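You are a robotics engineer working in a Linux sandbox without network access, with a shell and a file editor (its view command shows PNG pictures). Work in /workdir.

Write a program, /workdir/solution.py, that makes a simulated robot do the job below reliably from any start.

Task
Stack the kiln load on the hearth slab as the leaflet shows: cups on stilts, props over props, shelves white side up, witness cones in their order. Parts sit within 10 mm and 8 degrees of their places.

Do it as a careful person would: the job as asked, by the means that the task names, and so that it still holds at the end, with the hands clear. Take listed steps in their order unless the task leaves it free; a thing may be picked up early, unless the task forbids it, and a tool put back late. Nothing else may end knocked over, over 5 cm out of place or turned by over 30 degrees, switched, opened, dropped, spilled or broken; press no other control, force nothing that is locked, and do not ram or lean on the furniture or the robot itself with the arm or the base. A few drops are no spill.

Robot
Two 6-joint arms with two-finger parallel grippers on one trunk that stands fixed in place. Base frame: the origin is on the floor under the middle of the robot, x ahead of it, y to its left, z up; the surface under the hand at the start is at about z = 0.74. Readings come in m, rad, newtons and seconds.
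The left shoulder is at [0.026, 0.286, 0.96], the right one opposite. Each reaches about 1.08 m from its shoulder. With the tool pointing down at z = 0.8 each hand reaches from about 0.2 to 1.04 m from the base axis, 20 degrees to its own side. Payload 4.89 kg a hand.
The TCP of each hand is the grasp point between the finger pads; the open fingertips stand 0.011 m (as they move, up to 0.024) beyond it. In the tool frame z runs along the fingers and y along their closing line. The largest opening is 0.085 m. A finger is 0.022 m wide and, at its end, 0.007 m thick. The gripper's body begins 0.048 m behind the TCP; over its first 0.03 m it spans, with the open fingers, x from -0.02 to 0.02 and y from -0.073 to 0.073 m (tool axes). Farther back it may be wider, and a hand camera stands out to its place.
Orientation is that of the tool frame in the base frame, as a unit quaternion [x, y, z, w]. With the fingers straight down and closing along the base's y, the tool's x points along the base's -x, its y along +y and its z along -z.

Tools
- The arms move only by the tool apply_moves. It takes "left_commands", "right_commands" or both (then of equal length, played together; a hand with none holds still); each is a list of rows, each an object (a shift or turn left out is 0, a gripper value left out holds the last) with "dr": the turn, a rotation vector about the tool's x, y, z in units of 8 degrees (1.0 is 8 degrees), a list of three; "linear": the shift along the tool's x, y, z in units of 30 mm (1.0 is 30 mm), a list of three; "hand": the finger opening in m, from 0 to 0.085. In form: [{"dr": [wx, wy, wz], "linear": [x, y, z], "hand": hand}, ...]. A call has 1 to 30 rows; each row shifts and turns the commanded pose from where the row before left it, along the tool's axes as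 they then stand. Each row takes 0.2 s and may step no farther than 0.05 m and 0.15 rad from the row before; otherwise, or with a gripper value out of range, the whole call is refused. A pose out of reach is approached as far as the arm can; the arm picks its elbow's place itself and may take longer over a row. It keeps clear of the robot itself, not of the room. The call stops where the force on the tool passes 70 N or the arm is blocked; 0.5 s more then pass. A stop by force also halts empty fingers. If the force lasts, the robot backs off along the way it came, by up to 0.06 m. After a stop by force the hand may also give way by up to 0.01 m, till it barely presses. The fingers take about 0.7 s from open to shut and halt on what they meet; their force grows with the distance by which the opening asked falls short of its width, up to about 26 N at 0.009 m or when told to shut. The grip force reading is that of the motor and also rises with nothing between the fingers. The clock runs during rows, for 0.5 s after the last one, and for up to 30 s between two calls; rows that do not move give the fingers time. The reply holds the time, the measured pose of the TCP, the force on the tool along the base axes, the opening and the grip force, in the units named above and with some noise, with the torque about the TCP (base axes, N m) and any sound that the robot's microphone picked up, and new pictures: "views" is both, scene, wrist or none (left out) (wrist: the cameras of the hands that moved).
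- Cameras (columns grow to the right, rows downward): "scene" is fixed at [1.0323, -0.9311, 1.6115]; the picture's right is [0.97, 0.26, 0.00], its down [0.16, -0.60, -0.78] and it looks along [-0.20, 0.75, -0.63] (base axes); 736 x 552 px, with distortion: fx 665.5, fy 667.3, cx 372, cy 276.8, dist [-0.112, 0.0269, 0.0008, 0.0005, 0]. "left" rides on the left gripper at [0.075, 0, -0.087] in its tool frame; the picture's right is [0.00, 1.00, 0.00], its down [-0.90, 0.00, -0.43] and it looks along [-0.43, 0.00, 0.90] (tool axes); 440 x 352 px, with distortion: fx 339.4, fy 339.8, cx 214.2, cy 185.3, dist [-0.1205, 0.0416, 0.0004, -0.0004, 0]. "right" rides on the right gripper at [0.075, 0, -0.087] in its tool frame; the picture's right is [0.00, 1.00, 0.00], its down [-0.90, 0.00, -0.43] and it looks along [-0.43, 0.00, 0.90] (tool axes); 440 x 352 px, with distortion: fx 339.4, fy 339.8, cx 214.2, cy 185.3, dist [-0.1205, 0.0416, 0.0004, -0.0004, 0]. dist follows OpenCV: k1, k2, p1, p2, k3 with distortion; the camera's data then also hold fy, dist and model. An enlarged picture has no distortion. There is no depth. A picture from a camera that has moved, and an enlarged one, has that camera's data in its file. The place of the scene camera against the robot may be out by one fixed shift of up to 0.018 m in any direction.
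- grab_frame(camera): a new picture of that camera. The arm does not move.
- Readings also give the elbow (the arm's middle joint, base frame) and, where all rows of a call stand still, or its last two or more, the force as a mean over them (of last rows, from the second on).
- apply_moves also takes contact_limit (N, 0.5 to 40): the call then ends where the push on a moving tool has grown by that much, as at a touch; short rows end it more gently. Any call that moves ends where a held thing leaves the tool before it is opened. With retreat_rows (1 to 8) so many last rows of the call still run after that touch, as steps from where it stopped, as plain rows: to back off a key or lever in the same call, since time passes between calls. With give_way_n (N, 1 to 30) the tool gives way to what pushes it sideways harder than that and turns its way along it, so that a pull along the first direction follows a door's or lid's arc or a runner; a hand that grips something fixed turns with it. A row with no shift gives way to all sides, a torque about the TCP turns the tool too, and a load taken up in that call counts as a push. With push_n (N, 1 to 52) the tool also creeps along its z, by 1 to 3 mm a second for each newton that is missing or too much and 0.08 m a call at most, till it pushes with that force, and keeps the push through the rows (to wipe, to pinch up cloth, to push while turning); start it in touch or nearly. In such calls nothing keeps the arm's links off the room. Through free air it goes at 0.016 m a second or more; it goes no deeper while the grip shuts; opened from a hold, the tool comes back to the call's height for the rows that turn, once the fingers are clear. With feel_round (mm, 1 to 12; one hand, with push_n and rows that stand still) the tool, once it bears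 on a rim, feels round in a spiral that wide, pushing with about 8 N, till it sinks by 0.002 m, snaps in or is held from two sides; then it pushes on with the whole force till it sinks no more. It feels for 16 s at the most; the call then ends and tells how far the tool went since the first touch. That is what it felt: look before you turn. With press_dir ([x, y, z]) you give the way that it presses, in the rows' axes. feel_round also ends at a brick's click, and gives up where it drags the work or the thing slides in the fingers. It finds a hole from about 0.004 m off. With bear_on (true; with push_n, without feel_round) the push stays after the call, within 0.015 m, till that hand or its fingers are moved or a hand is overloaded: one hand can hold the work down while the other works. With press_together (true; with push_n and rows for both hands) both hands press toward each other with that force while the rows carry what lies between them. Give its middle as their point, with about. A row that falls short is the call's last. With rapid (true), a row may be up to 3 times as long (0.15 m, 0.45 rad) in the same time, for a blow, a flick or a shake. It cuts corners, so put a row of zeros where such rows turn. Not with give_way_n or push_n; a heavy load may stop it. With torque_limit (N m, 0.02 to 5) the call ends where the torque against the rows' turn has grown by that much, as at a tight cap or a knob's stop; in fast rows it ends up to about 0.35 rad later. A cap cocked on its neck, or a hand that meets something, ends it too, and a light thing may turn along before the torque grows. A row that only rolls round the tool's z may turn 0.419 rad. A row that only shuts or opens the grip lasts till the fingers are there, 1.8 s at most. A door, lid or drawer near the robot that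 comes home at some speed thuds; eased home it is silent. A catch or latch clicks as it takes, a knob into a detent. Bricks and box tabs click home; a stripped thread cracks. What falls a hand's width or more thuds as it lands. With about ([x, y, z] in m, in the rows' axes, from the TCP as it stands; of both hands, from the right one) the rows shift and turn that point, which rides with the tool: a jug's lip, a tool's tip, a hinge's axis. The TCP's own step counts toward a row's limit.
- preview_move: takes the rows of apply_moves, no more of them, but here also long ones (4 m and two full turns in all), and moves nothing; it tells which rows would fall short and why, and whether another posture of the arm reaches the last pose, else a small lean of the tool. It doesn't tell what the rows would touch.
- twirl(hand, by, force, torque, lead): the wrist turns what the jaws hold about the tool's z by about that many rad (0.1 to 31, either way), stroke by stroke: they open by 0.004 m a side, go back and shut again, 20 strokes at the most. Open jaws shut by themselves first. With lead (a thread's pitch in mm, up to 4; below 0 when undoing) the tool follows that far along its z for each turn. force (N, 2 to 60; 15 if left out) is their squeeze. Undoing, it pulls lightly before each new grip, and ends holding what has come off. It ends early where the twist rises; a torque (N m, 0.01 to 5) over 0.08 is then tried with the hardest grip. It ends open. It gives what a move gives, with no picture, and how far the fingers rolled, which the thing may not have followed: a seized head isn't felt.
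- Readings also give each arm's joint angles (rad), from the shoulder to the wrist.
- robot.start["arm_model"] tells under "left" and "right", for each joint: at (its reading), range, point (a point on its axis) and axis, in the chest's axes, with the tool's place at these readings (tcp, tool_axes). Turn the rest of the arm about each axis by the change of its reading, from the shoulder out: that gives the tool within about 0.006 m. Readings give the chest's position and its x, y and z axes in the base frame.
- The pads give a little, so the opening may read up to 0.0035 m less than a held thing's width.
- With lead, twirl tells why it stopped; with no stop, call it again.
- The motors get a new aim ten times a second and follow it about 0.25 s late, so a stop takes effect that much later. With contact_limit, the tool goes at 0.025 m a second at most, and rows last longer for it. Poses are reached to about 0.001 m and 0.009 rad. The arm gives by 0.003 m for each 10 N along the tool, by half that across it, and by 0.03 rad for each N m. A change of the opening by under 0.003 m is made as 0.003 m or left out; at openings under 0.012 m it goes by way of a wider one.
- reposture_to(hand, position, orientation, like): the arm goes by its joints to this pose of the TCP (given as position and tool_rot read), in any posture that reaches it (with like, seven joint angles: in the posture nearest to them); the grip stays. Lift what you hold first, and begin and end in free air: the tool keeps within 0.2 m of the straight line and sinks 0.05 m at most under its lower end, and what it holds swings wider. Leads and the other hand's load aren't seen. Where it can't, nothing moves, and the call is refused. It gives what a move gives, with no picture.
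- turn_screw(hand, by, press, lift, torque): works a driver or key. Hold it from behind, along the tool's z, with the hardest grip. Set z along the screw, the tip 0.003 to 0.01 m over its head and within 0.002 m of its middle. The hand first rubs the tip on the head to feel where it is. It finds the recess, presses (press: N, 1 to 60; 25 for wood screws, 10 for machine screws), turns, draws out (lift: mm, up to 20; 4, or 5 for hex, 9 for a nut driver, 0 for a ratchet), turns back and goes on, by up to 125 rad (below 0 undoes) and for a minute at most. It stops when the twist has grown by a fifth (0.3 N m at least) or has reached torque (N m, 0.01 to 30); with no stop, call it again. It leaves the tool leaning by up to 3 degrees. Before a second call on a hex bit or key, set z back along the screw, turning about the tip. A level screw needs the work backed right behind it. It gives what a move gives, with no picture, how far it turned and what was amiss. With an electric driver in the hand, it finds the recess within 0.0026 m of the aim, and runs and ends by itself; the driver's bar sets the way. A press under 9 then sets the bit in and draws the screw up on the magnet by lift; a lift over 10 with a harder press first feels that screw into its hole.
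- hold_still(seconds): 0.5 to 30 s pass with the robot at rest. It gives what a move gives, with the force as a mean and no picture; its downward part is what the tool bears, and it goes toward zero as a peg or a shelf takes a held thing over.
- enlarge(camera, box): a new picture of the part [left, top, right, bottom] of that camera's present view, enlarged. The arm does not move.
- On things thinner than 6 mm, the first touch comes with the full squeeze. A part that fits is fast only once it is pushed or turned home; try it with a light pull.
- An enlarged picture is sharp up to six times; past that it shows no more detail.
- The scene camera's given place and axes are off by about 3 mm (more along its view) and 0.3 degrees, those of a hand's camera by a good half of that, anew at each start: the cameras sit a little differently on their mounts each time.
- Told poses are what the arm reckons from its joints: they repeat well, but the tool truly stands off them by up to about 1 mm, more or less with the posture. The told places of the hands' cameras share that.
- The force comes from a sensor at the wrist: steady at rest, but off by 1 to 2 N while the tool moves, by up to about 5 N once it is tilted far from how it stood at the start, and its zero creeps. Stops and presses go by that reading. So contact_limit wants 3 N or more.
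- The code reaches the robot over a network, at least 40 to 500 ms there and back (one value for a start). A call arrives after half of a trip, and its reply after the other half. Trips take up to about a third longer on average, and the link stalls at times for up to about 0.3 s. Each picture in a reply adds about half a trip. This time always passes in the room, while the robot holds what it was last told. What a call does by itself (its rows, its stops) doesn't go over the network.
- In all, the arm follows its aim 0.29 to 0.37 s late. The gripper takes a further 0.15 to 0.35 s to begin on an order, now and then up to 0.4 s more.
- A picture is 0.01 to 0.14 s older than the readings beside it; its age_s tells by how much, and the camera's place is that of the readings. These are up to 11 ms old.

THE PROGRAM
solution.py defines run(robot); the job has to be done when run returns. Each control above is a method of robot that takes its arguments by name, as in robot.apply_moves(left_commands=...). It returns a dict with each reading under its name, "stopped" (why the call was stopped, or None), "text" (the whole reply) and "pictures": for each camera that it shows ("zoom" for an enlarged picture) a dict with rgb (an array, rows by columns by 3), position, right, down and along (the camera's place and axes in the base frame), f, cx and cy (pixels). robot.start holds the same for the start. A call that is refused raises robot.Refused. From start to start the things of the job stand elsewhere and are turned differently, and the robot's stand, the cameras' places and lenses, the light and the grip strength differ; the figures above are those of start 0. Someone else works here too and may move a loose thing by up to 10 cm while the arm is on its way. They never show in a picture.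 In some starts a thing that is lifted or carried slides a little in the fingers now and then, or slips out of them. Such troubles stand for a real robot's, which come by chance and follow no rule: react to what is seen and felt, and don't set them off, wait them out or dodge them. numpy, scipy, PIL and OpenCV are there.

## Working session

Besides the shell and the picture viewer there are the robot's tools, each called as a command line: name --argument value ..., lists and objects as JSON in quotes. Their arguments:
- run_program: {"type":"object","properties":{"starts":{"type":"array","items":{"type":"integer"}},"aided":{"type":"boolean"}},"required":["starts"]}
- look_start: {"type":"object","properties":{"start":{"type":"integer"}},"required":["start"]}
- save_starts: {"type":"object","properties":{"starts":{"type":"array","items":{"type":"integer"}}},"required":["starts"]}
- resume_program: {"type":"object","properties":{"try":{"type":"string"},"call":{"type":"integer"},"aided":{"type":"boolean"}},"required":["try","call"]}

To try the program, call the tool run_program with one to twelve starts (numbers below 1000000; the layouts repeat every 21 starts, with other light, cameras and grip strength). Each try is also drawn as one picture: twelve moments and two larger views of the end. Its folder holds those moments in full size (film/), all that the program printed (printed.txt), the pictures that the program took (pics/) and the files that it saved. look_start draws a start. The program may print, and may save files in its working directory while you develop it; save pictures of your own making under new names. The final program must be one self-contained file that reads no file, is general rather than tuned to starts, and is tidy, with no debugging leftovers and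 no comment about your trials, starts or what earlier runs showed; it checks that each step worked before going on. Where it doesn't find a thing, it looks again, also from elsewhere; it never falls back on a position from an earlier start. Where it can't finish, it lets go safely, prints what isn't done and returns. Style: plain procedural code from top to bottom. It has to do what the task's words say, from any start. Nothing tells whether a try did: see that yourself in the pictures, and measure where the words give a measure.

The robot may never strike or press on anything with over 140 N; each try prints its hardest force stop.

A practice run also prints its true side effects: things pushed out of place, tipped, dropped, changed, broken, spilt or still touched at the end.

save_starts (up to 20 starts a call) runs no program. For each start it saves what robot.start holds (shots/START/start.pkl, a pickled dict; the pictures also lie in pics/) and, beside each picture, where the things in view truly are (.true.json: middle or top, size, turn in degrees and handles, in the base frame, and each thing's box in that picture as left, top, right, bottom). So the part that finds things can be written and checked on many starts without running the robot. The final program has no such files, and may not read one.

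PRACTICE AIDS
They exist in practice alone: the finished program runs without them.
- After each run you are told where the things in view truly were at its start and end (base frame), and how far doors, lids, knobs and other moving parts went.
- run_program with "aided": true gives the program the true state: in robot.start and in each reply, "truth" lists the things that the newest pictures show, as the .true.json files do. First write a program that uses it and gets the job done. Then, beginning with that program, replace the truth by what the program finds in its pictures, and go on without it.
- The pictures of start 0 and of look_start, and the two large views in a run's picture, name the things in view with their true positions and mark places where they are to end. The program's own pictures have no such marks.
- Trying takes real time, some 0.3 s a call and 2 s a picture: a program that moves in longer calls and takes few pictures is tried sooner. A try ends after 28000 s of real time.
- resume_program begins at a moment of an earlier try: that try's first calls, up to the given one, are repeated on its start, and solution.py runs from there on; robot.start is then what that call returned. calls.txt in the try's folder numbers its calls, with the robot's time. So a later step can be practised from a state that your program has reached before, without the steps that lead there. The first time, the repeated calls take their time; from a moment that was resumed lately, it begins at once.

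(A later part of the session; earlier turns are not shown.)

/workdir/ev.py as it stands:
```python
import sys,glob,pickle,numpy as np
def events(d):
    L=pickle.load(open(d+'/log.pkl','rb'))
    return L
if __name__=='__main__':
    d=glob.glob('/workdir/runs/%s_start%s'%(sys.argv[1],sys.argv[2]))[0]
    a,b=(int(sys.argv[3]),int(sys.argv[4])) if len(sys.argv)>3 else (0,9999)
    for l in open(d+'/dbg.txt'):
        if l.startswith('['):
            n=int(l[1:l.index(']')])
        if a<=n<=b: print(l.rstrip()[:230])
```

```bash
cd /workdir && cat src/b_sight.py
```

```text
# ---------------------------------------------------------------- shapes

def ring(radius, z, n=36, at=(0.0, 0.0)):
    """A regular polygon, anticlockwise from above, with a corner toward +y."""
    angle = np.pi / 2 + 2 * np.pi * np.arange(n) / n
    return np.stack([at[0] + radius * np.cos(angle), at[1] + radius * np.sin(angle), np.full(n, z)], -1)


def oblong(x, y, z):
    return np.array([[x, y, z], [-x, y, z], [-x, -y, z], [x, -y, z]])


def shape(levels, marks=(), folds=0):
    """A convex body on z = 0, the outlines on its faces, and how many turns of it look alike (0: all)."""
    corners = np.concatenate(levels)
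    height, radius = corners[:, 2].max(), np.hypot(corners[:, 0], corners[:, 1]).max()
    return {'corners': corners, 'marks': list(marks), 'folds': folds,
            'rough': np.concatenate([level[::max(1, len(level) // 12)] for level in (levels[0], levels[-1])]),
            'height': height, 'radius': radius, 'size': max(radius, height / 2)}


def block_shape(x, y, height, marks=(), folds=1):
    low, high = oblong(x, y, 0), oblong(x, y, height)
    faces = [high, low[::-1]] + [np.array([low[i - 1], low[i], high[i], high[i - 1]]) for i in range(4)]
    return shape([low, high], faces + list(marks), folds)


def prop_shape(height):
    return shape([ring(0.0122, 0), ring(0.013, 0.001), ring(0.013, height - 0.001), ring(0.0122, height)],
                 [ring(0.0126, height), ring(0.006, height), ring(0.0126, 0)[::-1], ring(0.006, 0)[::-1]])


PROP_SPOTS = [(0.0, 0.0605), (-0.06, -0.06), (0.06, -0.06)]
STILT_SPOTS = [(-0.0435, 0.0075), (0.0435, 0.0075)]
SOCKETS = [(-0.027, 0.0), (0.0, 0.0), (0.027, 0.0)]
CONE_FOOT, CONE_TOP, SOCKET, SOCKET_DEPTH = 0.00924, 0.0048, 0.0103, 0.0095
PINS = ring(0.0136, 0.011, 3)
SHAPES = {
    'slab': block_shape(0.09, 0.09, 0.03, [ring(0.0146, 0.03, at=spot) for spot in PROP_SPOTS]),
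    'stilt': shape([ring(0.017, 0), ring(0.017, 0.009)], [ring(0.017, 0.009)], 3),
    'cup': shape([ring(0.0205, 0), ring(0.0223, 0.005), ring(0.0237, 0.012), ring(0.0247, 0.025),
                  ring(0.0247, 0.0405), ring(0.0237, 0.042)], [ring(0.0214, 0.041)]),
    'tall prop': prop_shape(0.065),
    'short prop': prop_shape(0.05),
    'shelf': block_shape(0.08, 0.08, 0.009, folds=4),
    'holder': block_shape(0.043, 0.0135, 0.0125, [ring(SOCKET, 0.0125, 3, spot) for spot in SOCKETS]),
    'cone': shape([ring(CONE_FOOT, 0, 3), ring(CONE_FOOT, 0.0095, 3), ring(CONE_TOP, 0.0398, 3)],
                  [ring(CONE_TOP, 0.0398, 3)], 3),
    'dish': shape([ring(0.0226, 0), ring(0.0268, 0.006), ring(0.0285, 0.013), ring(0.0292, 0.0198),
                   ring(0.0282, 0.0213)], [ring(0.0258, 0.0203)]),
    'rack': block_shape(0.056, 0.0625, 0.044, folds=2),
    'leaflet': block_shape(0.21, 0.15, 0.002),
}
RACK_SLOTS = [np.array([x, 0.0, 0.086]) for x in (-0.024, 0.024)]
SHAPES['rack']['pieces'] = [(block_shape(0.0045, 0.08, 0.001), 'sand', slot + 0.079 * UP) for slot in RACK_SLOTS]

# Hue (degrees), saturation and brightness, each from and to, once the table is made a plain grey of 1,
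# and the usual hue and saturation.
COLOURS = {
    'terracotta': (8, 29, 0.25, 9, 0, 9, 23, 0.53), 'tan': (29, 44, 0.3, 9, 0, 9, 35, 0.42),
    'yellow': (42, 68, 0.3, 9, 0, 9, 49, 0.58), 'green': (80, 170, 0.14, 9, 0, 9, 130, 0.22),
    'blue': (195, 232, 0.25, 9, 0, 9, 216, 0.38), 'purple': (240, 295, 0.17, 9, 0, 9, 261, 0.44),
    'pink': (315, 367, 0.17, 9, 0, 9, 346, 0.38), 'cream': (22, 58, 0.11, 0.44, 1.1, 9, 37, 0.26),
    'sand': (22, 58, 0.2, 0.6, 1.15, 9, 37, 0.35), 'white': (0, 360, -9, 0.16, 1.2, 9, 0, 0),
    'paper': (0, 360, -9, 0.25, 1.2, 9, 0, 0), 'black': (0, 360, -9, 9, -9, 0.5, 0, 0),
    'grey': (0, 360, -9, 0.38, 0.4, 1.45, 0, 0),
}


# ---------------------------------------------------------------- pictures

def project(picture, points):
    local = (points - picture['eye']) @ picture['axes']
    return picture['f'] * local[..., :2] / np.maximum(local[..., 2:], 0.005) + picture['centre']


def on_level(picture, pixels, z):
    """Where the rays through these pixels meet the height z."""
    flat = (np.asarray(pixels, float) - picture['centre']) / picture['f']
    rays = np.concatenate([flat, np.ones_like(flat[..., :1])], -1) @ picture['axes'].T
    return picture['eye'] + rays * ((z - picture['eye'][2]) / np.minimum(rays[..., 2], -1e-3))[..., None]


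def sampled(image, pixels):
    count = pixels.size // 2
    flat = np.zeros((count // 256 + 1, 256, 2), np.float32)
    flat.reshape(-1, 2)[:count] = np.clip(pixels, -9999, 9999).reshape(-1, 2)
    values = cv2.remap(image, flat, None, cv2.INTER_LINEAR, borderMode=cv2.BORDER_CONSTANT)
    return values.reshape(-1, *image.shape[2:])[:count].reshape(pixels.shape[:-1] + image.shape[2:])


def paint(mask, picture, points, value, grow=0):
    """Fills the outline of a convex body."""
    hull = cv2.convexHull(np.round(np.clip(project(picture, points), -9999, 9999) * 8).astype(np.int32))
    cv2.fillConvexPoly(mask, hull, value, shift=3)
    if grow >= 1:
        cv2.polylines(mask, [hull], True, value, min(200, 2 * int(grow)), shift=3)


def paint_balls(mask, picture, centres, radii, value):
    depths = (centres - picture['eye']) @ picture['axes'][:, 2]
    for pixel, radius, depth in zip(project(picture, centres), radii, depths):
        if depth > radius + 0.005 and np.abs(pixel).max() < 9999:
            cv2.circle(mask, (int(pixel[0]), int(pixel[1])), int(picture['f'] * radius / depth) + 1, value, -1)


def finger_ends(width):
    """The corners of the two fingers' ends (tool frame)."""
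    tip = fingertip(width)
    side = [(0.0, tip), (0.0075, tip), (0.0135, tip - 0.008), (0.0135, tip - 0.04), (0.0, tip - 0.04)]
    return [np.array([[x, s * (width / 2 + y), z] for x in (-0.011, 0.011) for y, z in side]) for s in (-1, 1)]


def hide_robot(picture):
    for hand in HANDS:
        p, R = pose(hand)
        balls = gripper_balls(opening(hand))[42:]
        if hand == picture['camera']:
            balls = balls[balls[:, 2] > -0.066]
        else:
            paint_balls(picture['free'], picture, *forward(hand, joints(hand))[2:], 0)
        paint_balls(picture['free'], picture, carried(p, R, balls[:, :3]), balls[:, 3] + 0.002, 0)
        for corners in finger_ends(opening(hand)):
            points = carried(p, R, corners)
            depth = ((points - picture['eye']) @ picture['axes'][:, 2]).min()
            if depth > 0.02:
                paint(picture['free'], picture, points, 0, 0.002 * picture['f'] / depth)


def table_colour(picture):
    """The colour of the bare table in a picture, or None where too little of it shows."""
    pixels = np.stack(np.mgrid[:picture['free'].shape[1]:4, :picture['free'].shape[0]:4], -1)
    points = on_level(picture, pixels, TABLE)
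    rgb = sampled(picture['rgb'], pixels)
    bare = (sampled(picture['free'], pixels) > 0) & on_table(points) & (rgb.min(-1) > 0.6 * rgb.max(-1))
    rgb = rgb[bare & ~hidden(picture['eye'], points + 0.001 * UP, thing_bodies())]
    if len(rgb) < 300:
        return None
    grey = rgb.mean(1)
    return np.median(rgb[np.abs(grey / np.percentile(grey, 40) - 1) < 0.15], axis=0)


def remount(picture):
    """Corrects the told place of a picture's camera by what is known of its mount."""
    tool, mount = picture['tool'][1], state['mount'][picture['camera']]
    picture['eye'] = picture['told'][0] + tool @ mount[:3]
    picture['axes'] = turn_matrix(tool @ mount[3:]) @ picture['told'][1]


def prepared(raw, camera):
    """A picture without distortion, with the mask of what the robot itself leaves free."""
    rgb = raw['rgb'].astype(np.float32)
    inside = np.ones(rgb.shape[:2], np.uint8)
    centre = np.array([raw['cx'], raw['cy']], float)
    whole = raw.get('dist') is not None and np.any(raw['dist'])
    if whole:
        lens = np.array([[raw['f'], 0, raw['cx']], [0, raw.get('fy', raw['f']), raw['cy']], [0, 0, 1]])
        centre += BORDER
        plain = np.array([[raw['f'], 0, centre[0]], [0, raw['f'], centre[1]], [0, 0, 1]])
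        size = (rgb.shape[1] + 2 * BORDER, rgb.shape[0] + 2 * BORDER)
        maps = cv2.initUndistortRectifyMap(lens, np.array(raw['dist']), None, plain, size, cv2.CV_32FC1)
        rgb = np.clip(cv2.remap(rgb, *maps, cv2.INTER_CUBIC, borderMode=cv2.BORDER_REPLICATE), 0, 255)
        inside = cv2.remap(inside, *maps, cv2.INTER_NEAREST)
    picture = {'camera': camera, 'rgb': rgb, 'f': float(raw['f']), 'centre': centre, 'tool': pose(camera),
               'told': (np.array(raw['position']), np.array([raw['right'], raw['down'], raw['along']]).T),
               'inside': inside, 'free': inside.copy(), 'maps': {}}
    remount(picture)
    hide_robot(picture)
    grey = table_colour(picture) if whole else None
    if grey is not None:
        state['grey'][camera] = grey
    if whole:
        state['lens'][camera] = {key: picture[key] for key in ('eye', 'axes', 'f', 'centre', 'tool')}
    smooth = cv2.GaussianBlur(rgb, (0, 0), 0.6)
    picture['plain'], picture['burnt'] = smooth / np.float32(state['grey'][camera]), smooth > 247
    log = np.log(rgb + 25)
    light = log.mean(-1, keepdims=True)
    picture['tones'] = cv2.GaussianBlur(np.concatenate([light, 1.5 * (log - light)], -1), (0, 0), 0.7)
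    return picture


def shades(picture, colour):
    """Each pixel's hue, saturation and brightness. Burnt-out channels are guessed as if it had that colour."""
    plain = picture['plain'].copy()
    some = picture['burnt'].any(-1)
    seen, burnt = plain[some], picture['burnt'][some]
    usual = cv2.cvtColor(np.float32([[[*COLOURS[colour][6:], 1]]]), cv2.COLOR_HSV2RGB)[0]
    count = burnt.sum(1, keepdims=True)
    light = (seen * ~burnt).sum(1, keepdims=True) / ((usual * ~burnt).sum(1, keepdims=True) + 1e-9)
    guess = np.maximum(seen * (0.85 + 0.15 * count), np.where(light < 2.2, light * usual, 0))
    plain[some] = np.where(count == 3, 2.0, np.where(burnt, guess, seen))
    return np.moveaxis(cv2.cvtColor(plain, cv2.COLOR_RGB2HSV), -1, 0)


def colour_map(picture, colour):
    """How well each pixel has the colour, from 0 to 1."""
    if colour == 'print' and colour not in picture['maps']:
        def closed(image, size):
            return cv2.morphologyEx(image, cv2.MORPH_CLOSE, np.ones((size, size), np.uint8))
        paper = colour_map(picture, 'paper')
        light = picture['tones'][..., 0]
        ink = np.clip((closed(light, 7) - light) / 0.06 - 0.5, 0, 1) * closed(paper, 15)
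        ink = closed(np.clip(8 * cv2.blur(ink, (9, 9)) - 0.6, 0, 1), 41)
        ink = np.maximum(ink, cv2.dilate(ink, np.ones((13, 13), np.uint8)) * paper)
        picture['maps'][colour] = cv2.blur(ink, (9, 9))
    if colour not in picture['maps']:
        def band(x, low, high, soft):
            return np.clip(np.minimum(x - low, high - x) / soft + 0.5, 0, 1)
        first, last, dull, rich, dark, bright = COLOURS[colour][:6]
        hue, saturation, value = shades(picture, colour)
        found = band(saturation, dull, rich, 0.08) * band(value, dark, bright, 0.2)
        if last - first < 360:
            found *= band(wrap(hue - (first + last) / 2, 360), (first - last) / 2, (last - first) / 2, 4)
        picture['maps'][colour] = found.astype(np.float32)
    return picture['maps'][colour]


def hidden(eye, points, bodies):
    """Which points have one of the bodies, taken as a box, between them and the eye."""
    covered = np.zeros(points.shape[:-1], bool)
    for body in bodies:
        start, rays = (eye - body['centre']) @ body['R'], (points - eye) @ body['R'] + 1e-9
        half = body['half'] * ([0.9, 0.9, 1] if body['round'] else 1)
        a, b = (-half - start) / rays, (half - start) / rays
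        enter, leave = np.minimum(a, b).max(-1), np.maximum(a, b).min(-1)
        covered |= (enter < leave) & (enter < 0.99) & (leave > 0)
    return covered


# ---------------------------------------------------------------- finding shapes by their colour

COMPASS = ring(1, 0, 16)[:, :2]


def likeness(form, colour, p, R, picture, bodies, blur):
    """For poses of a shape: how much more of the colour lies within its outline than round it, and how much shows."""
    corners = carried(p, R, form['rough'])
    pixels = project(picture, corners)
    middle = pixels.mean(-2, keepdims=True)
    rim = np.take_along_axis(pixels, (pixels @ COMPASS.T).argmax(-2)[..., None], -2)
    sides, n = np.roll(rim, -1, -2) - rim, 3 if form['radius'] < 0.1 else 7
    spokes = np.concatenate([rim + share * sides for share in (np.arange(n) + 0.5) / n], -2) - middle
    lengths = np.tile(np.linalg.norm(sides, axis=-1), n) + 1e-3
    normals = np.concatenate([sides] * n, -2)[..., ::-1] * [1, -1] / lengths[..., None]
    inner = middle + spokes * (1 - blur) - 0.7 * normals
    outer = middle + spokes * (1 + blur) + 2 * normals
    weights = lengths / lengths.sum(-1, keepdims=True) * sampled(picture['free'], inner)
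    image = colour_map(picture, colour)
    around = np.where(sampled(picture['free'], outer) > 0, sampled(image, outer), 0.25)
    found = 0.65 * sampled(image, inner) + 0.35 * sampled(image, middle + spokes * 0.5) - 0.8 * around
    shown = weights.sum(-1)
    probes = (corners[..., ::max(1, corners.shape[-2] // 8), :] * 2 + corners.mean(-2, keepdims=True)) / 3
    return (found * weights).sum(-1) / (shown + 1e-6), shown * (1 - hidden(picture['eye'], probes, bodies).mean(-1))


def support(form, colour, p, R, pictures, bodies, blur=0.1, doubt=0.3):
    """The likeness over all the pictures, with that of any pieces that go with the shape. Doubt lowers it for
    poses that no picture shows well."""
    total, weight = 0.0, doubt
    for picture in pictures:
        found, shown = likeness(form, colour, p, R, picture, bodies, blur)
        total, weight = total + found * shown ** 3, weight + shown ** 3
    pieces = [support(piece, tint, p + R @ at, R, pictures, bodies, 6 * blur - 0.1)
              for piece, tint, at in form.get('pieces', ())]
    return np.mean([total / weight] + pieces, axis=0)


def likeliest(form, colour, middles, R, freedom, pictures, bodies, most):
    """Improves guesses at a shape's middle and axes by trial, as far as they are free to shift and turn."""
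    middle, size, tries = form['rough'].mean(0), form['size'], 16 * np.count_nonzero(freedom)
    for reach in (0.3, 0.25, 0.2, 0.15, 0.1, 0.07, 0.05, 0.03, 0.02, 0.0):
        scores = support(form, colour, middles - R @ middle, R, pictures, bodies, min(0.2, 0.03 + reach))
        best = []
        while len(best) < most + 40 * reach and scores.max() > -9:
            k = scores.argmax()
            best.append((middles[k], R[k], scores[k]))
            scores[np.linalg.norm(middles - middles[k], axis=1) < 0.4 * size + 0.007] = -9
        count = len(best) * tries
        jolts = chance.normal(0, reach, (count, 6)) * freedom * chance.uniform(0, 1.3, (count, 6))
        jolts[::tries] = 0
        middles = np.repeat([guess[0] for guess in best], tries, axis=0) + size * jolts[:, :3]
        R = turn_matrix(jolts[:, 3:]) @ np.repeat([guess[1] for guess in best], tries, axis=0)
    return [(at - axes @ middle, axes) for at, axes, score in best if score > 0.1]


def coloured(picture, colour):
    return np.argwhere(colour_map(picture, colour) * picture['free'] > 0.6)[:, ::-1]


def search(form, colour, pictures, bodies, most=6, lean=np.eye(3), turns=(-np.pi, np.pi)):
    """The likeliest poses of a shape that rests on the table, leaning like that."""
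    heights = (form['rough'] @ lean.T)[:, 2]
    level = TABLE + heights.mean() - heights.min()
    spots = np.concatenate([on_level(picture, coloured(picture, colour), level)[:, :2] for picture in pictures])
    spots = np.unique(np.round(spots[on_table(spots)] / 0.005), axis=0) * 0.005
    if len(spots) == 0:
        return []
    count = min(6000, 6 * len(spots))
    middles = np.c_[chance.permutation(spots)[np.arange(count) % len(spots)], np.full(count, level)]
    R = about(2, chance.uniform(*turns, count)) @ lean
    return likeliest(form, colour, middles, R, [0.8, 0.8, 0, 0, 0, np.ptp(turns) / 3], pictures, bodies, most)


def search_anyhow(form, colour, pictures, bodies, most=5):
    """The likeliest poses of a shape that may lie anyhow, on the table or on other things."""
    spots = np.concatenate([on_level(picture, pixels, TABLE + height) for picture in pictures
                            for pixels in [chance.permutation(coloured(picture, colour))[:6000]]
                            for height in np.arange(0.004, 0.2, 0.007)])
    spots = np.unique(np.round(spots[on_table(spots)] / 0.005), axis=0) * 0.005
    for body in bodies:
        spots = spots[distance(body, spots) > 0.002]
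    if len(spots) == 0:
        return []
    total, views = 0.0, 0.6
    for picture in pictures:
        pixels, image = project(picture, spots), colour_map(picture, colour)
        reach = 1.3 * form['size'] * picture['f'] / np.linalg.norm(spots - picture['eye'], axis=1)
        around = sampled(image, pixels[:, None] + reach[:, None, None] * COMPASS[::2]).mean(1)
        shown = sampled(picture['free'], pixels) * ~hidden(picture['eye'], spots, bodies)
        total, views = total + shown * (sampled(image, pixels) - 0.6 * around), views + shown
    middles = np.repeat(spots[np.argsort(-total / views)[:600]], 16, axis=0)
    R = Rotation.from_quat(chance.normal(size=(len(middles), 4))).as_matrix()
    R[::8] = about(2, chance.uniform(-np.pi, np.pi, len(R) // 8))
    return likeliest(form, colour, middles, R, [0.6, 0.6, 0.6, 1.5, 1.5, 1.5], pictures, bodies, most)


# ---------------------------------------------------------------- fitting shapes to edges

def edge_points(form, p, R, picture):
    """Points (the body's frame) on the edges that show, their normals in the picture, and which are outline."""
    corners = form['corners']
    pixels = project(picture, carried(p, R, corners))
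    loops = [corners[cv2.convexHull(pixels.astype(np.float32), returnPoints=False)[:, 0]]]
    eye = (picture['eye'] - p) @ R
    loops += [loop for loop in form['marks']
              if unit(eye - loop[0]) @ unit(np.cross(loop[1] - loop[0], loop[2] - loop[1])) > 0.2]
    spacing = max(2.5, min(np.ptp(pixels, axis=0).max(), 440) / 40)
    points, normals, outer = [], [], []
    for k, loop in enumerate(loops):
        loop = np.concatenate([loop, loop[:1]])
        path = project(picture, carried(p, R, loop))
        steps = np.diff(path, axis=0)
        lengths = np.maximum(np.linalg.norm(steps, axis=1), 1e-6)
        covered = np.r_[0, np.cumsum(lengths)]
        n = int(np.clip(covered[-1] / spacing, 6, 600))
        along = (np.arange(n) + 0.5) * covered[-1] / n
        i = np.searchsorted(covered, along) - 1
        depths = np.maximum((carried(p, R, loop) - picture['eye']) @ picture['axes'][:, 2], 0.005)
        share = (along - covered[i]) / lengths[i]
        share = share * depths[i] / (share * depths[i] + (1 - share) * depths[i + 1])
        points.append(loop[i] + share[:, None] * (loop[i + 1] - loop[i]))
        turning = np.sign(np.sum(path[:-1, 0] * path[1:, 1] - path[1:, 0] * path[:-1, 1]))
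        normals.append(turning * steps[i, ::-1] * [1, -1] / lengths[i, None])
        outer.append(np.full(n, k == 0))
    return np.concatenate(points), np.concatenate(normals), np.concatenate(outer)


def edge_offsets(picture, pixels, normals, spread, outer, colour):
    """How far along each normal the nearest clear edge lies, how clear it is (0 to 1), and which points show."""
    reach = int(2.5 * spread) + 2
    offsets = np.arange(-reach, reach + 1.0)
    lines = pixels[:, None] + offsets[:, None] * normals[:, None]
    tangents = normals[:, None, ::-1] * [1, -1]
    tones = sum(sampled(picture['tones'], lines + k * tangents) for k in (-1, 0, 1)) / 3
    free = sampled(picture['free'], lines)
    slope = np.linalg.norm(tones[:, 2:] - tones[:, :-2], axis=-1) / 2
    peak = (slope[:, 1:-1] >= slope[:, :-2]) & (slope[:, 1:-1] >= slope[:, 2:]) & (free[:, :-4] * free[:, 4:] > 0)
    clear = slope[:, 1:-1] ** 2 / (slope[:, 1:-1] ** 2 + 0.04 ** 2) * peak
    liked = clear * np.exp(-0.5 * (offsets[2:-2] / spread) ** 2)
    if colour in COLOURS:
        has = sampled(colour_map(picture, colour), lines)
        liked *= np.where(outer[:, None], 0.15 + np.clip(has[:, :-4] - has[:, 4:], 0, 1), 1)
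    i, j = np.arange(len(pixels)), liked.argmax(1)
    before, here, after = slope[i, j], slope[i, j + 1], slope[i, j + 2]
    found = offsets[j + 2] + np.clip(0.5 * (after - before) / (2 * here - before - after + 1e-9), -0.5, 0.5)
    return found, clear[i, j], free[:, reach - 2:reach + 3].min(1) > 0


def edge_errors(form, colour, p, R, picture, bodies, play):
    """For a shape that is off by about the play: points on its edges, how a shift of each changes its error
    in the picture, these errors, their weights, how well each point lies on an edge, and which points show."""
    points, normals, outer = edge_points(form, p, R, picture)
    points = carried(p, R, points)
    pixels = project(picture, points)
    depth = np.maximum((points - picture['eye']) @ picture['axes'][:, 2], 0.005)
    spread = np.clip(play * picture['f'] / np.median(depth), 1.2, 40)
    found, clear, shown = edge_offsets(picture, pixels, normals, spread, outer, colour)
    shown &= ~hidden(picture['eye'], points, bodies)
    lean = -np.sum(normals * (pixels - picture['centre']), axis=1)
    push = np.c_[picture['f'] * normals, lean] @ picture['axes'].T / depth[:, None]
    weight = clear * shown / (1 + (found / spread) ** 2) ** 2 / spread ** 2 * min(1, 60 / (shown.sum() + 1))
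    near = max(1.5, 0.0003 * picture['f'] / np.median(depth))
    return points, push, found, weight, clear * shown * np.exp(-0.5 * (found / near) ** 2), shown


NARROWING = np.array([1, 1, 0.7, 0.5, 0.35, 0.25, 0.15, 0.1, 0.05, 0.05])


def fit(form, colour, p, R, pictures, slack, bodies=(), play=0.003, frame=np.eye(3)):
    """Moves a shape, which is off by about the play, onto its edges in the pictures.

    slack: how far it may shift along, and turn about, the axes of the frame. Also gives the share of
    its visible edges that were found, and the largest share of its edges that a picture shows.
    """
    p0, R0 = p, R
    stiffness = 1 / np.maximum(slack, 1e-6) ** 2
    for blur in play * NARROWING:
        H = np.diag(stiffness)
        g = -stiffness * np.r_[(p - p0) @ frame, turn_vector(R @ R0.T) @ frame]
        good, seen, visible = 0.0, 0, 0.0
        for picture in pictures:
            points, push, found, weight, hits, shown = edge_errors(form, colour, p, R, picture, bodies, blur)
            J = np.c_[push @ frame, np.cross(points - p, push) @ frame]
            H, g = H + J.T @ (J * weight[:, None]), g + J.T @ (found * weight)
            good, seen, visible = good + hits.sum(), seen + shown.sum(), max(visible, shown.mean())
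        step = np.linalg.solve(H, g)
        p, R = p + frame @ step[:3], turn_matrix(frame @ step[3:]) @ R
    return p, R, good / max(seen, 1), visible
```

```bash
cd /workdir && cat src/a_arm.py src/z_dev.py; cat vdev.py res.sh
```

```text
from itertools import islice, product

import cv2
import numpy as np
from scipy.spatial.transform import Rotation

UP = np.array([0.0, 0.0, 1.0])
TABLE = 0.74
HANDS = ('right', 'left')

# Everything that the program knows while it runs.
state = {}
chance = np.random.default_rng(0)


# ---------------------------------------------------------------- geometry

def unit(v):
    v = np.asarray(v, float)
    return v / np.linalg.norm(v, axis=-1, keepdims=True)


def about(axis, angle):
    """Rotation matrices about the x, y or z axis (0, 1, 2)."""
    angle = np.asarray(angle, float)
    i, j = (axis + 1) % 3, (axis + 2) % 3
    R = np.zeros(angle.shape + (3, 3))
    R[..., axis, axis] = 1
    R[..., i, i] = R[..., j, j] = np.cos(angle)
    R[..., j, i], R[..., i, j] = np.sin(angle), -np.sin(angle)
    return R


def turn_vector(R):
    return Rotation.from_matrix(R).as_rotvec()


def turn_matrix(v):
    return Rotation.from_rotvec(v).as_matrix()


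def heading(v):
    return np.arctan2(v[..., 1], v[..., 0])


def wrap(angle, period=2 * np.pi):
    return (angle + period / 2) % period - period / 2


def pointing(yaw, tilt=0.0):
    """The tool with a level closing line, tilted from straight down toward the heading yaw."""
    return about(2, yaw) @ about(1, np.pi - np.asarray(tilt))


def carried(p, R, points):
    """Points of a frame (or of each of many frames) in the base frame."""
    return np.asarray(p)[..., None, :] + points @ np.swapaxes(R, -1, -2)


# ---------------------------------------------------------------- the arms

SHOULDER = np.array([0.06, -0.42, 0.96])
UPPER_ARM, FOREARM, SIDE_STEP, WRIST, HAND_LENGTH = 0.425, 0.392, 0.134, 0.100, 0.242
JOINT_RANGE = np.array([[-2.9, 2.9], [-1.6, 1.9], [0.2, 2.7], [-1.08, 4.68], [-2.88, 2.88], [-2.98, 2.98]])
CAMERA_PLACE = np.array([0.075, 0.0, -0.087])
CAMERA_LEAN = np.radians(25.4)
WIDEST = 0.085
FRAME, BORDER = np.array([440, 352]), 20


def mirror(hand):
    return np.array([1.0, 1.0 if hand == 'right' else -1.0, 1.0])


def inverse(hand, p, R, flipped=False):
    """Joint angles for tool poses, and whether each is in reach. The left arm mirrors the right."""
    m = mirror(hand)
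    x, z = R[..., 0] * m, R[..., 2] * m
    w = p * m - HAND_LENGTH * z - SHOULDER
    pan = heading(w) - np.arcsin(np.clip(SIDE_STEP / np.hypot(w[..., 0], w[..., 1]), -1, 1))
    x, z, w = (np.einsum('...ji,...j->...i', about(2, pan), v) for v in (x, z, w))
    side = np.where(flipped, -1.0, 1.0)
    bend = side * np.arccos(np.clip(z[..., 1], -1, 1))
    pitch = np.arctan2(-side * z[..., 0], -side * z[..., 2])
    c, s = np.cos(pitch), np.sin(pitch)
    roll = np.arctan2(np.sin(bend) * x[..., 1] + np.cos(bend) * (s * x[..., 0] + c * x[..., 2]),
                      s * x[..., 2] - c * x[..., 0])
    out, up = w[..., 0] - WRIST * c, w[..., 2] + WRIST * s
    elbow = np.arccos(np.clip((out ** 2 + up ** 2 - UPPER_ARM ** 2 - FOREARM ** 2)
                              / (2 * UPPER_ARM * FOREARM), -1, 1))
    lift = np.arctan2(out, up) - np.arctan2(FOREARM * np.sin(elbow), UPPER_ARM + FOREARM * np.cos(elbow))
    wrist = wrap(lift + elbow - pitch - 1.8) + 1.8
    q = np.stack([pan, lift, elbow, wrist, bend, roll], -1)
    in_range = ((q >= JOINT_RANGE[:, 0]) & (q <= JOINT_RANGE[:, 1])).all(-1)
    # Folded far back, the wrist would bring the fingers' linkage or the camera against the forearm.
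    fold = np.minimum(2.88 - 0.32 * np.cos(side * roll - 1.15) ** 2, 2.38 + 0.45 * (side * roll + 0.72) ** 2)
    return q, in_range & (np.abs(bend) > 0.2) & (np.abs(bend) < fold)


def forward(hand, q):
    """Tool position and axes for joint angles, and balls (centres, radii) that cover the arm."""
    q = np.asarray(q, float)
    pan = about(2, q[..., 0])
    upper = pan @ about(1, q[..., 1])
    fore = upper @ about(1, q[..., 2])
    wrist = fore @ about(1, -q[..., 3])
    R = wrist @ about(0, -q[..., 4]) @ about(1, q[..., 5]) @ np.array([[-1, 0, 0], [0, 0, 1], [0, 1, 0.0]])
    side = pan[..., 1]
    elbow = SHOULDER + UPPER_ARM * upper[..., 2]
    first = elbow + FOREARM * fore[..., 2]
    second = first + SIDE_STEP * side
    third = second + WRIST * wrist[..., 0]
    balls = [(elbow + d * side, 0.068) for d in (0.035, 0.09, 0.15)]
    balls += [(elbow + 0.138 * side - d * upper[..., 2], 0.06) for d in (0.1, 0.2)]
    balls += [(elbow + 0.007 * side + 0.03 * k * fore[..., 2], radius)
              for k, radius in enumerate([0.044, 0.05, 0.056, 0.061, 0.061] + [0.042] * 9, -1)]
    balls += [(elbow - 0.017 * side + d * fore[..., 2], 0.05) for d in (0.305, 0.335)]
    balls += [(first + d * side, 0.052) for d in (-0.025, 0.02, 0.07)]
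    balls += [(second + d * wrist[..., 0], 0.05) for d in (-0.025, 0.015, 0.055)]
    m = mirror(hand)
    return ((third + HAND_LENGTH * R[..., 2]) * m, R * m[:, None] * m,
            np.stack([b[0] for b in balls], -2) * m, np.array([b[1] for b in balls]))


def fingertip(width):
    """How far the fingertips stand beyond the TCP at this opening."""
    return np.sqrt(0.0575 ** 2 - (width / 2 - 0.0055) ** 2) - 0.033


def gripper_balls(width):
    """Balls (x, y, z, radius; tool frame) that cover the hand. The first 42 are the fingers' ends."""
    tip, half = fingertip(width), width / 2
    balls = []
    for s in (-1, 1):
        balls += [(x, s * (half + 0.0035), tip - d, 0.0035)
                  for x in (-0.0078, 0, 0.0078) for d in (0.0032, 0.011, 0.019, 0.027, 0.034)]
        balls += [(x, s * (half + 0.008), tip - d, 0.006) for x in (-0.004, 0.004) for d in (0.012, 0.022, 0.033)]
    for s in (-1, 1):
        inner, root = np.array([half + 0.008, tip - 0.045]), np.array([0.013, -0.0775])
        outer, crank = np.array([half + 0.024, tip - 0.051]), np.array([0.055 + 0.19 * half, -0.064 - 0.5 * half])
        for share in (0, 0.3, 0.6):
            y, z = inner + share * (root - inner)
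            balls += [(x, s * y, z, 0.009) for x in (-0.011, 0.011)]
        for share in (0, 0.25, 0.5, 0.75, 1):
            y, z = outer + share * (crank - outer)
            balls += [(x, s * y, z, 0.008) for x in (-0.006, 0.006)]
        balls += [(0, s * 0.01, -0.068, 0.022), (0, s * 0.027, -0.088, 0.023)]
        balls += [(-0.044, s * 0.01, z, 0.018) for z in (-0.093, -0.115)]
    balls += [(0, 0, z, 0.044) for z in (-0.12, -0.145, -0.175)]
    balls += [(0, 0, z, 0.049) for z in (-0.205, -0.24, -0.272)]
    balls += [(0.08, 0, -0.102, 0.027), (0.05, 0, -0.118, 0.014)]
    return np.array(balls)


# ---------------------------------------------------------------- keeping clear

def solid(centre, R, half, round_=False, margin=0.025):
    """A box, or a cylinder about its z, that the robot passes no nearer than the margin."""
    return {'centre': np.asarray(centre, float), 'R': R, 'half': np.asarray(half, float),
            'round': round_, 'margin': margin}


def distance(body, points):
    local = np.abs((points - body['centre']) @ body['R'])
    if body['round']:
        d = np.stack([np.hypot(local[..., 0], local[..., 1]), local[..., 2]], -1) - body['half'][1:]
    else:
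        d = local - body['half']
    return np.sqrt((np.maximum(d, 0) ** 2).sum(-1)) + np.minimum(d.max(-1), 0)


def gaps(points, radii, bodies, enough=0.04):
    """For each set of balls, the smallest distance to each of the bodies (at most enough)."""
    least = np.full(points.shape[:-2] + (len(bodies),), enough)
    sets = points.reshape(-1, *points.shape[-2:])
    low, high = sets.min(0), sets.max(0)
    middle, spread = (low + high) / 2, np.linalg.norm(high - low, axis=-1) / 2 + radii
    for k, body in enumerate(bodies):
        near = distance(body, middle) - spread < enough
        if near.any():
            least[..., k] = np.minimum(enough, (distance(body, points[..., near, :]) - radii[near]).min(-1))
    return least


def arm_balls(hand, q, tool):
    p, R, centres, radii = forward(hand, q)
    return np.concatenate([carried(p, R, tool[:, :3]), centres], -2), np.concatenate([tool[:, 3], radii])


def arm_gap(hand, q, tool, bodies):
    return gaps(*arm_balls(hand, q, tool), bodies).min(-1)


def other(hand):
    return HANDS[hand == HANDS[0]]


def other_arm(hand, q=None):
    """Coarse bodies for the arm that does not move."""
    ends = np.array([[0, y, z, 0.055] for y in (-0.035, 0.035) for z in (-0.02, -0.08)]
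                    + [[0.05, 0, -0.1, 0.06]] + [[0, 0, z, 0.055] for z in (-0.15, -0.21, -0.27)])
    centres, radii = arm_balls(other(hand), joints(other(hand)) if q is None else q, ends)
    return [solid(c, np.eye(3), [r + 0.005] * 3, True) for c, r in zip(centres, radii)]


def between(a, b, step=0.012):
    """Joint angles on the way from a to b, about a step of the hand apart."""
    length = np.abs(b - a) @ [0.9, 0.9, 0.6, 0.3, 0.25, 0.12]
    return np.linspace(a, b, int(length / step) + 2)


def shifted(hand, q, shift):
    p, R = forward(hand, q)[:2]
    return inverse(hand, p + shift, R, q[4] < 0)


def find_way(hand, start, goal, tool, bodies):
    """Joint angles to pass through: straight if that is free, else over the top or round.

    The way comes no nearer to a body than its margin, or than one of the way's ends already is.
    """
    ends = gaps(*arm_balls(hand, np.array([start, goal]), tool), bodies)
    if ends[1].min() <= 0:
        return None
    allowed = np.minimum([body['margin'] for body in bodies], ends.min(0) - 0.002)

    def free(a, b):
        return bool((gaps(*arm_balls(hand, between(a, b), tool), bodies) >= allowed).all())

    def detours(q):
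        home = unit((SHOULDER * mirror(hand) - forward(hand, q)[0]) * [1, 1, 0])
        inward = mirror(hand) * [0, 1, 0]
        found = [(0.0, [])]
        for up, back, aside in ((0.03, 0, 0), (0.06, 0, 0), (0.1, 0, 0), (0.15, 0, 0), (0.22, 0, 0), (0.3, 0, 0),
                                (0.04, 0.05, 0), (0.1, 0.08, 0), (0, 0.1, 0), (0.03, 0.18, 0), (0.17, 0.15, 0),
                                (0.25, 0.25, 0), (0, 0, 0.06), (0.05, 0, 0.06), (0.12, 0, 0.08), (0.1, 0.1, 0.1)):
            via, ok = shifted(hand, q, up * UP + back * home + aside * inward)
            if ok and np.abs(via - q).max() < 1.5 and free(q, via):
                found.append((up + back + aside, [via]))
        return found

    if free(start, goal):
        return [start, goal]
    outs, backs = detours(start), detours(goal)
    options = sorted(((a + b, [start] + out, back + [goal]) for a, out in outs for b, back in backs),
                     key=lambda option: option[0])
    for _, out, back in options[1:]:
        if free(out[-1], back[0]):
            return out + back
    for _ in range(300):
        _, out, back = options[chance.integers(len(options))]
        via = (out[-1] + back[0]) / 2 + chance.normal(0, 1, 6) * [0.2, 0.3, 0.3, 0.5, 0.3, 0.5]
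        via = np.clip(via, JOINT_RANGE[:, 0], JOINT_RANGE[:, 1])
        if via[4] * goal[4] > 0.1 and free(out[-1], via) and free(via, back[0]):
            return out + [via] + back
    return None


# ---------------------------------------------------------------- moving

def noted(reply):
    state['reply'] = reply
    return reply


def reading(hand, name):
    return np.array(state['reply'][hand + '_' + name])


def pose(hand):
    return reading(hand, 'position'), Rotation.from_quat(reading(hand, 'tool_rot')).as_matrix()


def joints(hand):
    return np.delete(reading(hand, 'joint angles'), 2)


def opening(hand):
    return float(np.clip(reading(hand, 'opening'), 0, WIDEST))


def rows_between(p, R, p1, R1, step=0.048, turn=0.145):
    w = turn_vector(R.T @ R1)
    n = int(max(np.linalg.norm(p1 - p) / step, np.linalg.norm(w) / turn)) + 1
    return [{'linear': list((R @ turn_matrix(w * i / n)).T @ (p1 - p) / n / 0.03),
             'dr': list(w / n / np.radians(8))} for i in range(n)]


def send(hand, rows, views=None, **options):
    """Plays the rows, in as many calls as it takes. A call that is stopped is the last."""
    for i in range(0, len(rows), 30):
        if views and i + 30 >= len(rows):
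            options['views'] = views
        reply = noted(state['robot'].apply_moves(**{hand + '_commands': rows[i:i + 30]}, **options))
        if reply['stopped']:
            break
    return reply


def straight(hand, p, R=None, step=0.02, **options):
    now = pose(hand)
    return send(hand, rows_between(*now, p, now[1] if R is None else R, step), **options)


def follow(hand, way, pace=1.0, width=None, **options):
    """Moves through the joint angles of a way, easing into each corner."""
    rows, (p, R) = [], pose(hand)
    for a, b in zip(way[:-1], way[1:]):
        points, axes = forward(hand, np.linspace(a, b, 21))[:2]
        length = 20 * np.linalg.norm(np.diff(points, axis=0), axis=1).max()
        turn = 20 * np.linalg.norm(turn_vector(np.swapaxes(axes[:-1], 1, 2) @ axes[1:]), axis=1).max()
        n = int(max(length / 0.044, turn / 0.135, np.abs(b - a).max() / 0.2) / pace) + 1
        shares = np.r_[0.35, np.arange(1, n), n - 0.35, n] / n if n > 1 else np.array([0.5, 1.0])
        for p1, R1 in zip(*forward(hand, a + shares[:, None] * (b - a))[:2]):
            rows += rows_between(p, R, p1, R1)
            p, R = p1, R1
    if width is not None:
        rows[0]['hand'] = width
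    return send(hand, rows, **options)


import pickle, time, copy, traceback, zlib, base64
RESUME = None
import sys
DROP, DROP_SHARE, DROPPED, LUCK = (), 0.5, [], np.random.default_rng()
np.set_printoptions(precision=1, suppress=True, linewidth=200)
LOG = []


class Proxy:
    def __init__(self, robot):
        self.robot, self.start, self.Refused = robot, robot.start, robot.Refused
        if not LOG:
            self.log(robot.start, 'start')

    def log(self, reply, name):
        LOG.append({k: (v if k != 'pictures' else sorted(v)) for k, v in reply.items() if k not in ('arm_model',)})
        LOG[-1]['call'] = name
        LOG[-1]['state'] = copy.deepcopy({k: v for k, v in state.items() if k not in ('robot', 'reply')})
        odd = [l for l in reply.get('text', '').split('\n') if 'leant' in l or 'sound' in l.lower() or 'heard' in l.lower()]
        if odd or reply.get('stopped') and 'as much as was asked' not in reply['stopped']:
            print('   !! call', len(LOG) - 1, reply.get('stopped'), odd)

    def __getattr__(self, name):
        def call(**k):
            hand = next((h for h in state.get('held', {}) if h + '_commands' in k), None)
            drop = False
            if DROP and hand and 'contact_limit' not in k and sys._getframe(2).f_code.co_name == 'follow':
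                part, rows = state['held'][hand][0], k[hand + '_commands']
                if any(w in part for w in DROP) and part not in DROPPED and len(rows) > 6:
                    DROPPED.append(part)
                    if LUCK.random() < DROP_SHARE:
                        drop, n = True, LUCK.integers(0, len(rows) - 1)
                        rows = rows[:n + 3]
                        rows[n] = dict(rows[n], hand=min(0.085, opening(hand) + 0.012))
                        k[hand + '_commands'] = rows
            reply = getattr(self.robot, name)(**k)
            if drop:
                reply = dict(reply, stopped='TEST DROP ' + part)
            self.log(reply, name)
            return reply
        return call


_run, _print = run, print


DBG = []


def print(*a):
    DBG.append(' '.join(['[%d]' % (len(LOG) - 1)] + [str(x) for x in a]))


def run(robot):
    try:
        if robot.start['t'] > 1 and RESUME:
            state.update(pickle.loads(zlib.decompress(base64.b64decode(RESUME))), robot=Proxy(robot))
            noted(robot.start)
            stack()
            finish()
        else:
            _run(Proxy(robot))
    except Exception:
        print('CRASH', traceback.format_exc())
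    finally:
        try:
            Proxy(robot).grab_frame(camera='scene')
        except Exception:
            pass
        pickle.dump(LOG, open('log.pkl', 'wb'))
        print('cpu', round(time.process_time(), 1))
        open('dbg.txt', 'w').write('\n'.join(DBG) + '\n')
        _print('\n'.join([l[:110] for l in DBG if ('Trouble' in l or 'CRASH' in l) and 'TEST' not in l][:4] + [DBG[-2][-200:]]))
import sys; sys.path.insert(0,'/workdir')
from dev import *
import solution as S
from scipy.spatial.transform import Rotation
MOUNT=np.array([[0,1,0],[-.9028,0,-.43],[-.43,0,.9028]]).T
def reset(): S.state.update(places={},clutter=[],grey={},mount={h:np.zeros(6) for h in S.HANDS},held={},lens={},unknown=[],lost={},riders={},shunned={h:[] for h in S.HANDS},**{'table end':0.141})
reset()
def pic(f,cam=None,opening=.085):
    r=load(f); c=cam or ('left' if 'left' in f else 'right')
    R=Rotation.from_matrix(np.array([r['right'],r['down'],r['along']]).T@MOUNT.T)
    o=S.other(c); q=np.array([0.3, -0.9, 2.0, 1.1, 1.57, 0.3]); po,Ro=S.forward(o,q)[:2]
    S.state['reply']={c+'_position':r['position']-R.as_matrix()@S.CAMERA_PLACE,c+'_tool_rot':R.as_quat(),c+'_opening':opening,
       o+'_position':po,o+'_tool_rot':Rotation.from_matrix(Ro).as_quat(),o+'_opening':.085,o+'_joint angles':np.insert(q,2,0)}
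    return S.prepared(r,c)
def logged(d,n,cam):
    """picture of call n in a recorded try"""
    L=pickle.load(open(d+'/log.pkl','rb')); S.state['reply']=L[n]
    f=glob.glob(f'{d}/pics/{n:03d}_*.png'); f=[x for x in f if cam in x or 'zoom' in x][0]
    return S.prepared(load(f),cam)
def draw(P,form,p,R,k=2,im=None,col=(0,255,255)):
    if im is None: im=cv2.resize(P['rgb'].astype(np.uint8),None,fx=k,fy=k,interpolation=cv2.INTER_CUBIC)
    pts,n,o=S.edge_points(form,p,R,P)
    for u,v in (S.project(P,S.carried(p,R,pts))+.5)*k-.5:
        if abs(u)<1e4 and abs(v)<1e4: cv2.circle(im,(int(round(u)),int(round(v))),1 if k>1.5 else 0,col,-1)
    return im
def overlay(P,k=1,places=None):
    im=None
    for n,(p,R) in (places or S.state['places']).items(): im=draw(P,S.form_of(n),p,R,k,im)
    for b in S.state['clutter']:
        uv=(S.project(P,S.carried(b['centre'],b['R'],S.oblong(*b['half'][:2],-b['half'][2])))+.5)*k
        if np.abs(uv).max()<3000: cv2.polylines(im,[uv.astype(np.int32)],True,(255,0,255),1)
    return im
def yaw(R): return np.degrees(np.arctan2(R[1,0],R[0,0]))
def old_survey(s):
    d=glob.glob(f'/workdir/runs/0[01][09]_start{s}')[0]
    return [pic(f) for f in sorted(glob.glob(d+'/pics/*.png')) if 'scene' not in f and '000_' not in f]
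TN={'slab':'hearth slab','tall prop':'tall kiln prop','short prop':'short kiln prop','stilt':'kiln stilt','cup':'chalky espresso cup','shelf':'kiln shelf','holder':'cone holder','cone':'witness cone'}
def terr(s,kind,p,R):
    c=p+R[:,2]*S.SHAPES[kind]['height']/2
    T=[t for t in truth(s) if t['name']==TN.get(kind)]
    if not T: return None
    t=min(T,key=lambda t:np.linalg.norm(c-t['centre'])); f=S.SHAPES[kind]['folds']
    y=yaw(R) if kind!='shelf' else np.degrees(S.heading(R[:,2]))
    return np.linalg.norm((c-t['centre'])[:2])*1000, (S.wrap(y-t['yaw'],360/(f if kind!='shelf' else 1)) if f else 0)
def recorded(d,upto=999):
    """all whole pictures of a recorded try, in order"""
    L=pickle.load(open(d+'/log.pkl','rb')); out=[]
    for n,r in enumerate(L[:upto]):
        for cam in r.get('pictures',[]):
            if cam in ('left','right'):
                S.state['reply']=r; out.append(S.prepared(load(f'{d}/pics/{n:03d}_{cam}'),cam))
    return out
def survey(s):
    reset(); d=glob.glob(f'/workdir/runs/02[45]_start{s+21}')[0]
    L=pickle.load(open(d+'/log.pkl','rb')); F=sorted(glob.glob(d+'/pics/*_right.png'))[1:]; R=[r for r in L[1:] if r.get('pictures')]
    out=[]
    for f,r in zip(F,R): S.state['reply']=r; out.append(S.prepared(load(f),'right'))
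    return out
class Run:
    """a recorded try: pictures by call number, with the program's state at that call"""
    def __init__(s,d):
        s.d=glob.glob(f'/workdir/runs/{d}*')[0]; s.L=pickle.load(open(s.d+'/log.pkl','rb'))
        F=sorted(glob.glob(s.d+'/pics/*.png')); nums=sorted({os.path.basename(f).split('_')[0] for f in F},key=int)
        s.num=dict(zip([n for n,r in enumerate(s.L) if r.get('pictures')],nums))
    def at(s,n,later=0):
        import copy
        S.state.update(copy.deepcopy(s.L[min(n+later,len(s.L)-1)]['state']))
        k=n
        while 'right_position' not in s.L[k]: k-=1
        S.state['reply']=s.L[k]
    def pic(s,n,cam=None,later=0):
        s.at(n,later); c=s.L[n]['pictures']; name='zoom' if 'zoom' in c else (cam or c[0])
        raw=load(f'{s.d}/pics/{s.num[n]}_{name}')
        if name=='zoom': cam=min(S.HANDS,key=lambda h:np.linalg.norm(S.pose(h)[0]-raw['position']))
        else: cam=name
        return S.prepared(raw,cam)
#!/bin/bash
# res.sh run call : builds a solution that resumes with the state logged at that call
cd /workdir; ./mk.sh z_dev $3; python3 - "$@" <<'P'
import sys,pickle,zlib,base64,glob
d=glob.glob('/workdir/runs/%s*'%sys.argv[1])[0]; L=pickle.load(open(d+'/log.pkl','rb')); st=L[min(int(sys.argv[2])+1,len(L)-1)]['state']
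st.setdefault('unknown',[]); st.setdefault('lost',{}); st.setdefault('riders',{}); st.setdefault('shunned',{'left':[],'right':[]}); st.setdefault('lens',{}); st.setdefault('table end',0.141)
s=open('solution.py').read().replace('RESUME = None','RESUME = %r'%base64.b64encode(zlib.compress(pickle.dumps(st,2))).decode())
open('solution.py','w').write(s); print(d,list(st['held']),len(st['places']))
P
```

```bash
cd /workdir && python3 ev.py 049 247 135 175; python3 ev.py 049 246 238 275; ls runs 2>/dev/null | tail -5; ls | head -80
```

```text
[136]   held 0.79 False [-0.2  0.6  1.6] [ 0.   1.4 -0. ] open 24.1
[139]   down 0.3 [-0.1  0. ] [-0.2  0.2  0.6]
[141]   look 0.75 [ 0.3 -1.3  0. ] [ 0. -0. -0.]
[141]   off [0.7 1.3 0. ] -60.4
[144]    looked 0 []
[144] first shelf right 6.9 tilt 40
[145]   look 0.80 [-3.5 -0.8  0.2] [-0.2  0.2 -0.5]
[146]   look 0.74 [ 2.4  1.5 -1.2] [-0.  -0.3  0. ]
[147]   again 0.86 [ 5.   2.7 -3. ]
[149]   grip 8.8 24.1 [-0.2 -0.2  0.2]
[155]   held 0.87 False [-2.3 -0.3  0.3] [-0.1 -0.5 -0.8] open 9.2
[155] Trouble: the hand has no room to set the first shelf down
[155] Trouble: there is no room to put the first shelf down
[155] Trouble: there is no room to put the first shelf down
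[155] Trouble: there is no room to put the first shelf down
[155] Trouble: there is no room to put the first shelf down
[155] Trouble: there is no room to put the first shelf down
[155] Trouble: there is no room to put the first shelf down
[155] Trouble: there is no room to put the first shelf down
[155] Trouble: there is no room to put the first shelf down
[155] Trouble: the right arm has no free way
[162] Not done: first shelf, holder, yellow cone, pink cone, purple cone, first short prop, second short prop, third short prop, second shelf, dish
[163] cpu 104.8
[238]    looked 0 []
[238] second shelf right 1.0 tilt 40
[240]   look 0.92 [-0.3 -0.3 -0.4] [-0.3  0.3 -0. ]
[241]   again 0.91 [-0.3  0.1  0.5]
[243]   grip 8.8 43.6 [ 0.  -0.2  0.5]
[249]   held 0.58 True [-3.  -0.3 17.2] [-0.2  2.4 -1.4] open 9.5
[252]   down 1.6 [0.4 0.2] [-2.1 -0.9  2.1]
[255]   look 0.63 [-2.1 -3.4  0.5] [ 0.2 -0.7 -1.9]
[255]   off [ 1.1 -3.4  0.5] 88.2
[255] dish right 0.6 tilt 12
[259]   look 0.91 [ 0.3 -0.2  0. ] [-0. -0.  0.]
[260]   again 0.88 [0.2 0.2 0. ]
[262]   grip 57.1 26.1 [-0.2  0.5 -0.8]
[264]   held 0.83 False [-0.2 -0.   0. ] [-0.  -0.4  0. ] open 57.1
[267]   down 0.5 [0.6 0.2] [-0.4 -0.8  1.1]
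[269]   look 0.90 [-0.3 -0.2  0. ] [-0. -0.  0.]
[269]   off [0.3 0.3 0. ] 150.2
[272]    check second shelf 0.46 1.00 [1.7 1.6 0.4]
[272]    looked 0 []
[273] The load is stacked.
[274] cpu 92.1
049_start249
049_start251
049_start253
049_start254
049_start257
base0.py
build.sh
calib.py
dev.py
endview.py
ev.py
ev2.py
fake.py
final.sh
hold.py
kin.py
meas.py
midview.py
mk.sh
mont.py
pics
res.sh
runs
shots
solution.py
src
start0
tmp
vdev.py
```

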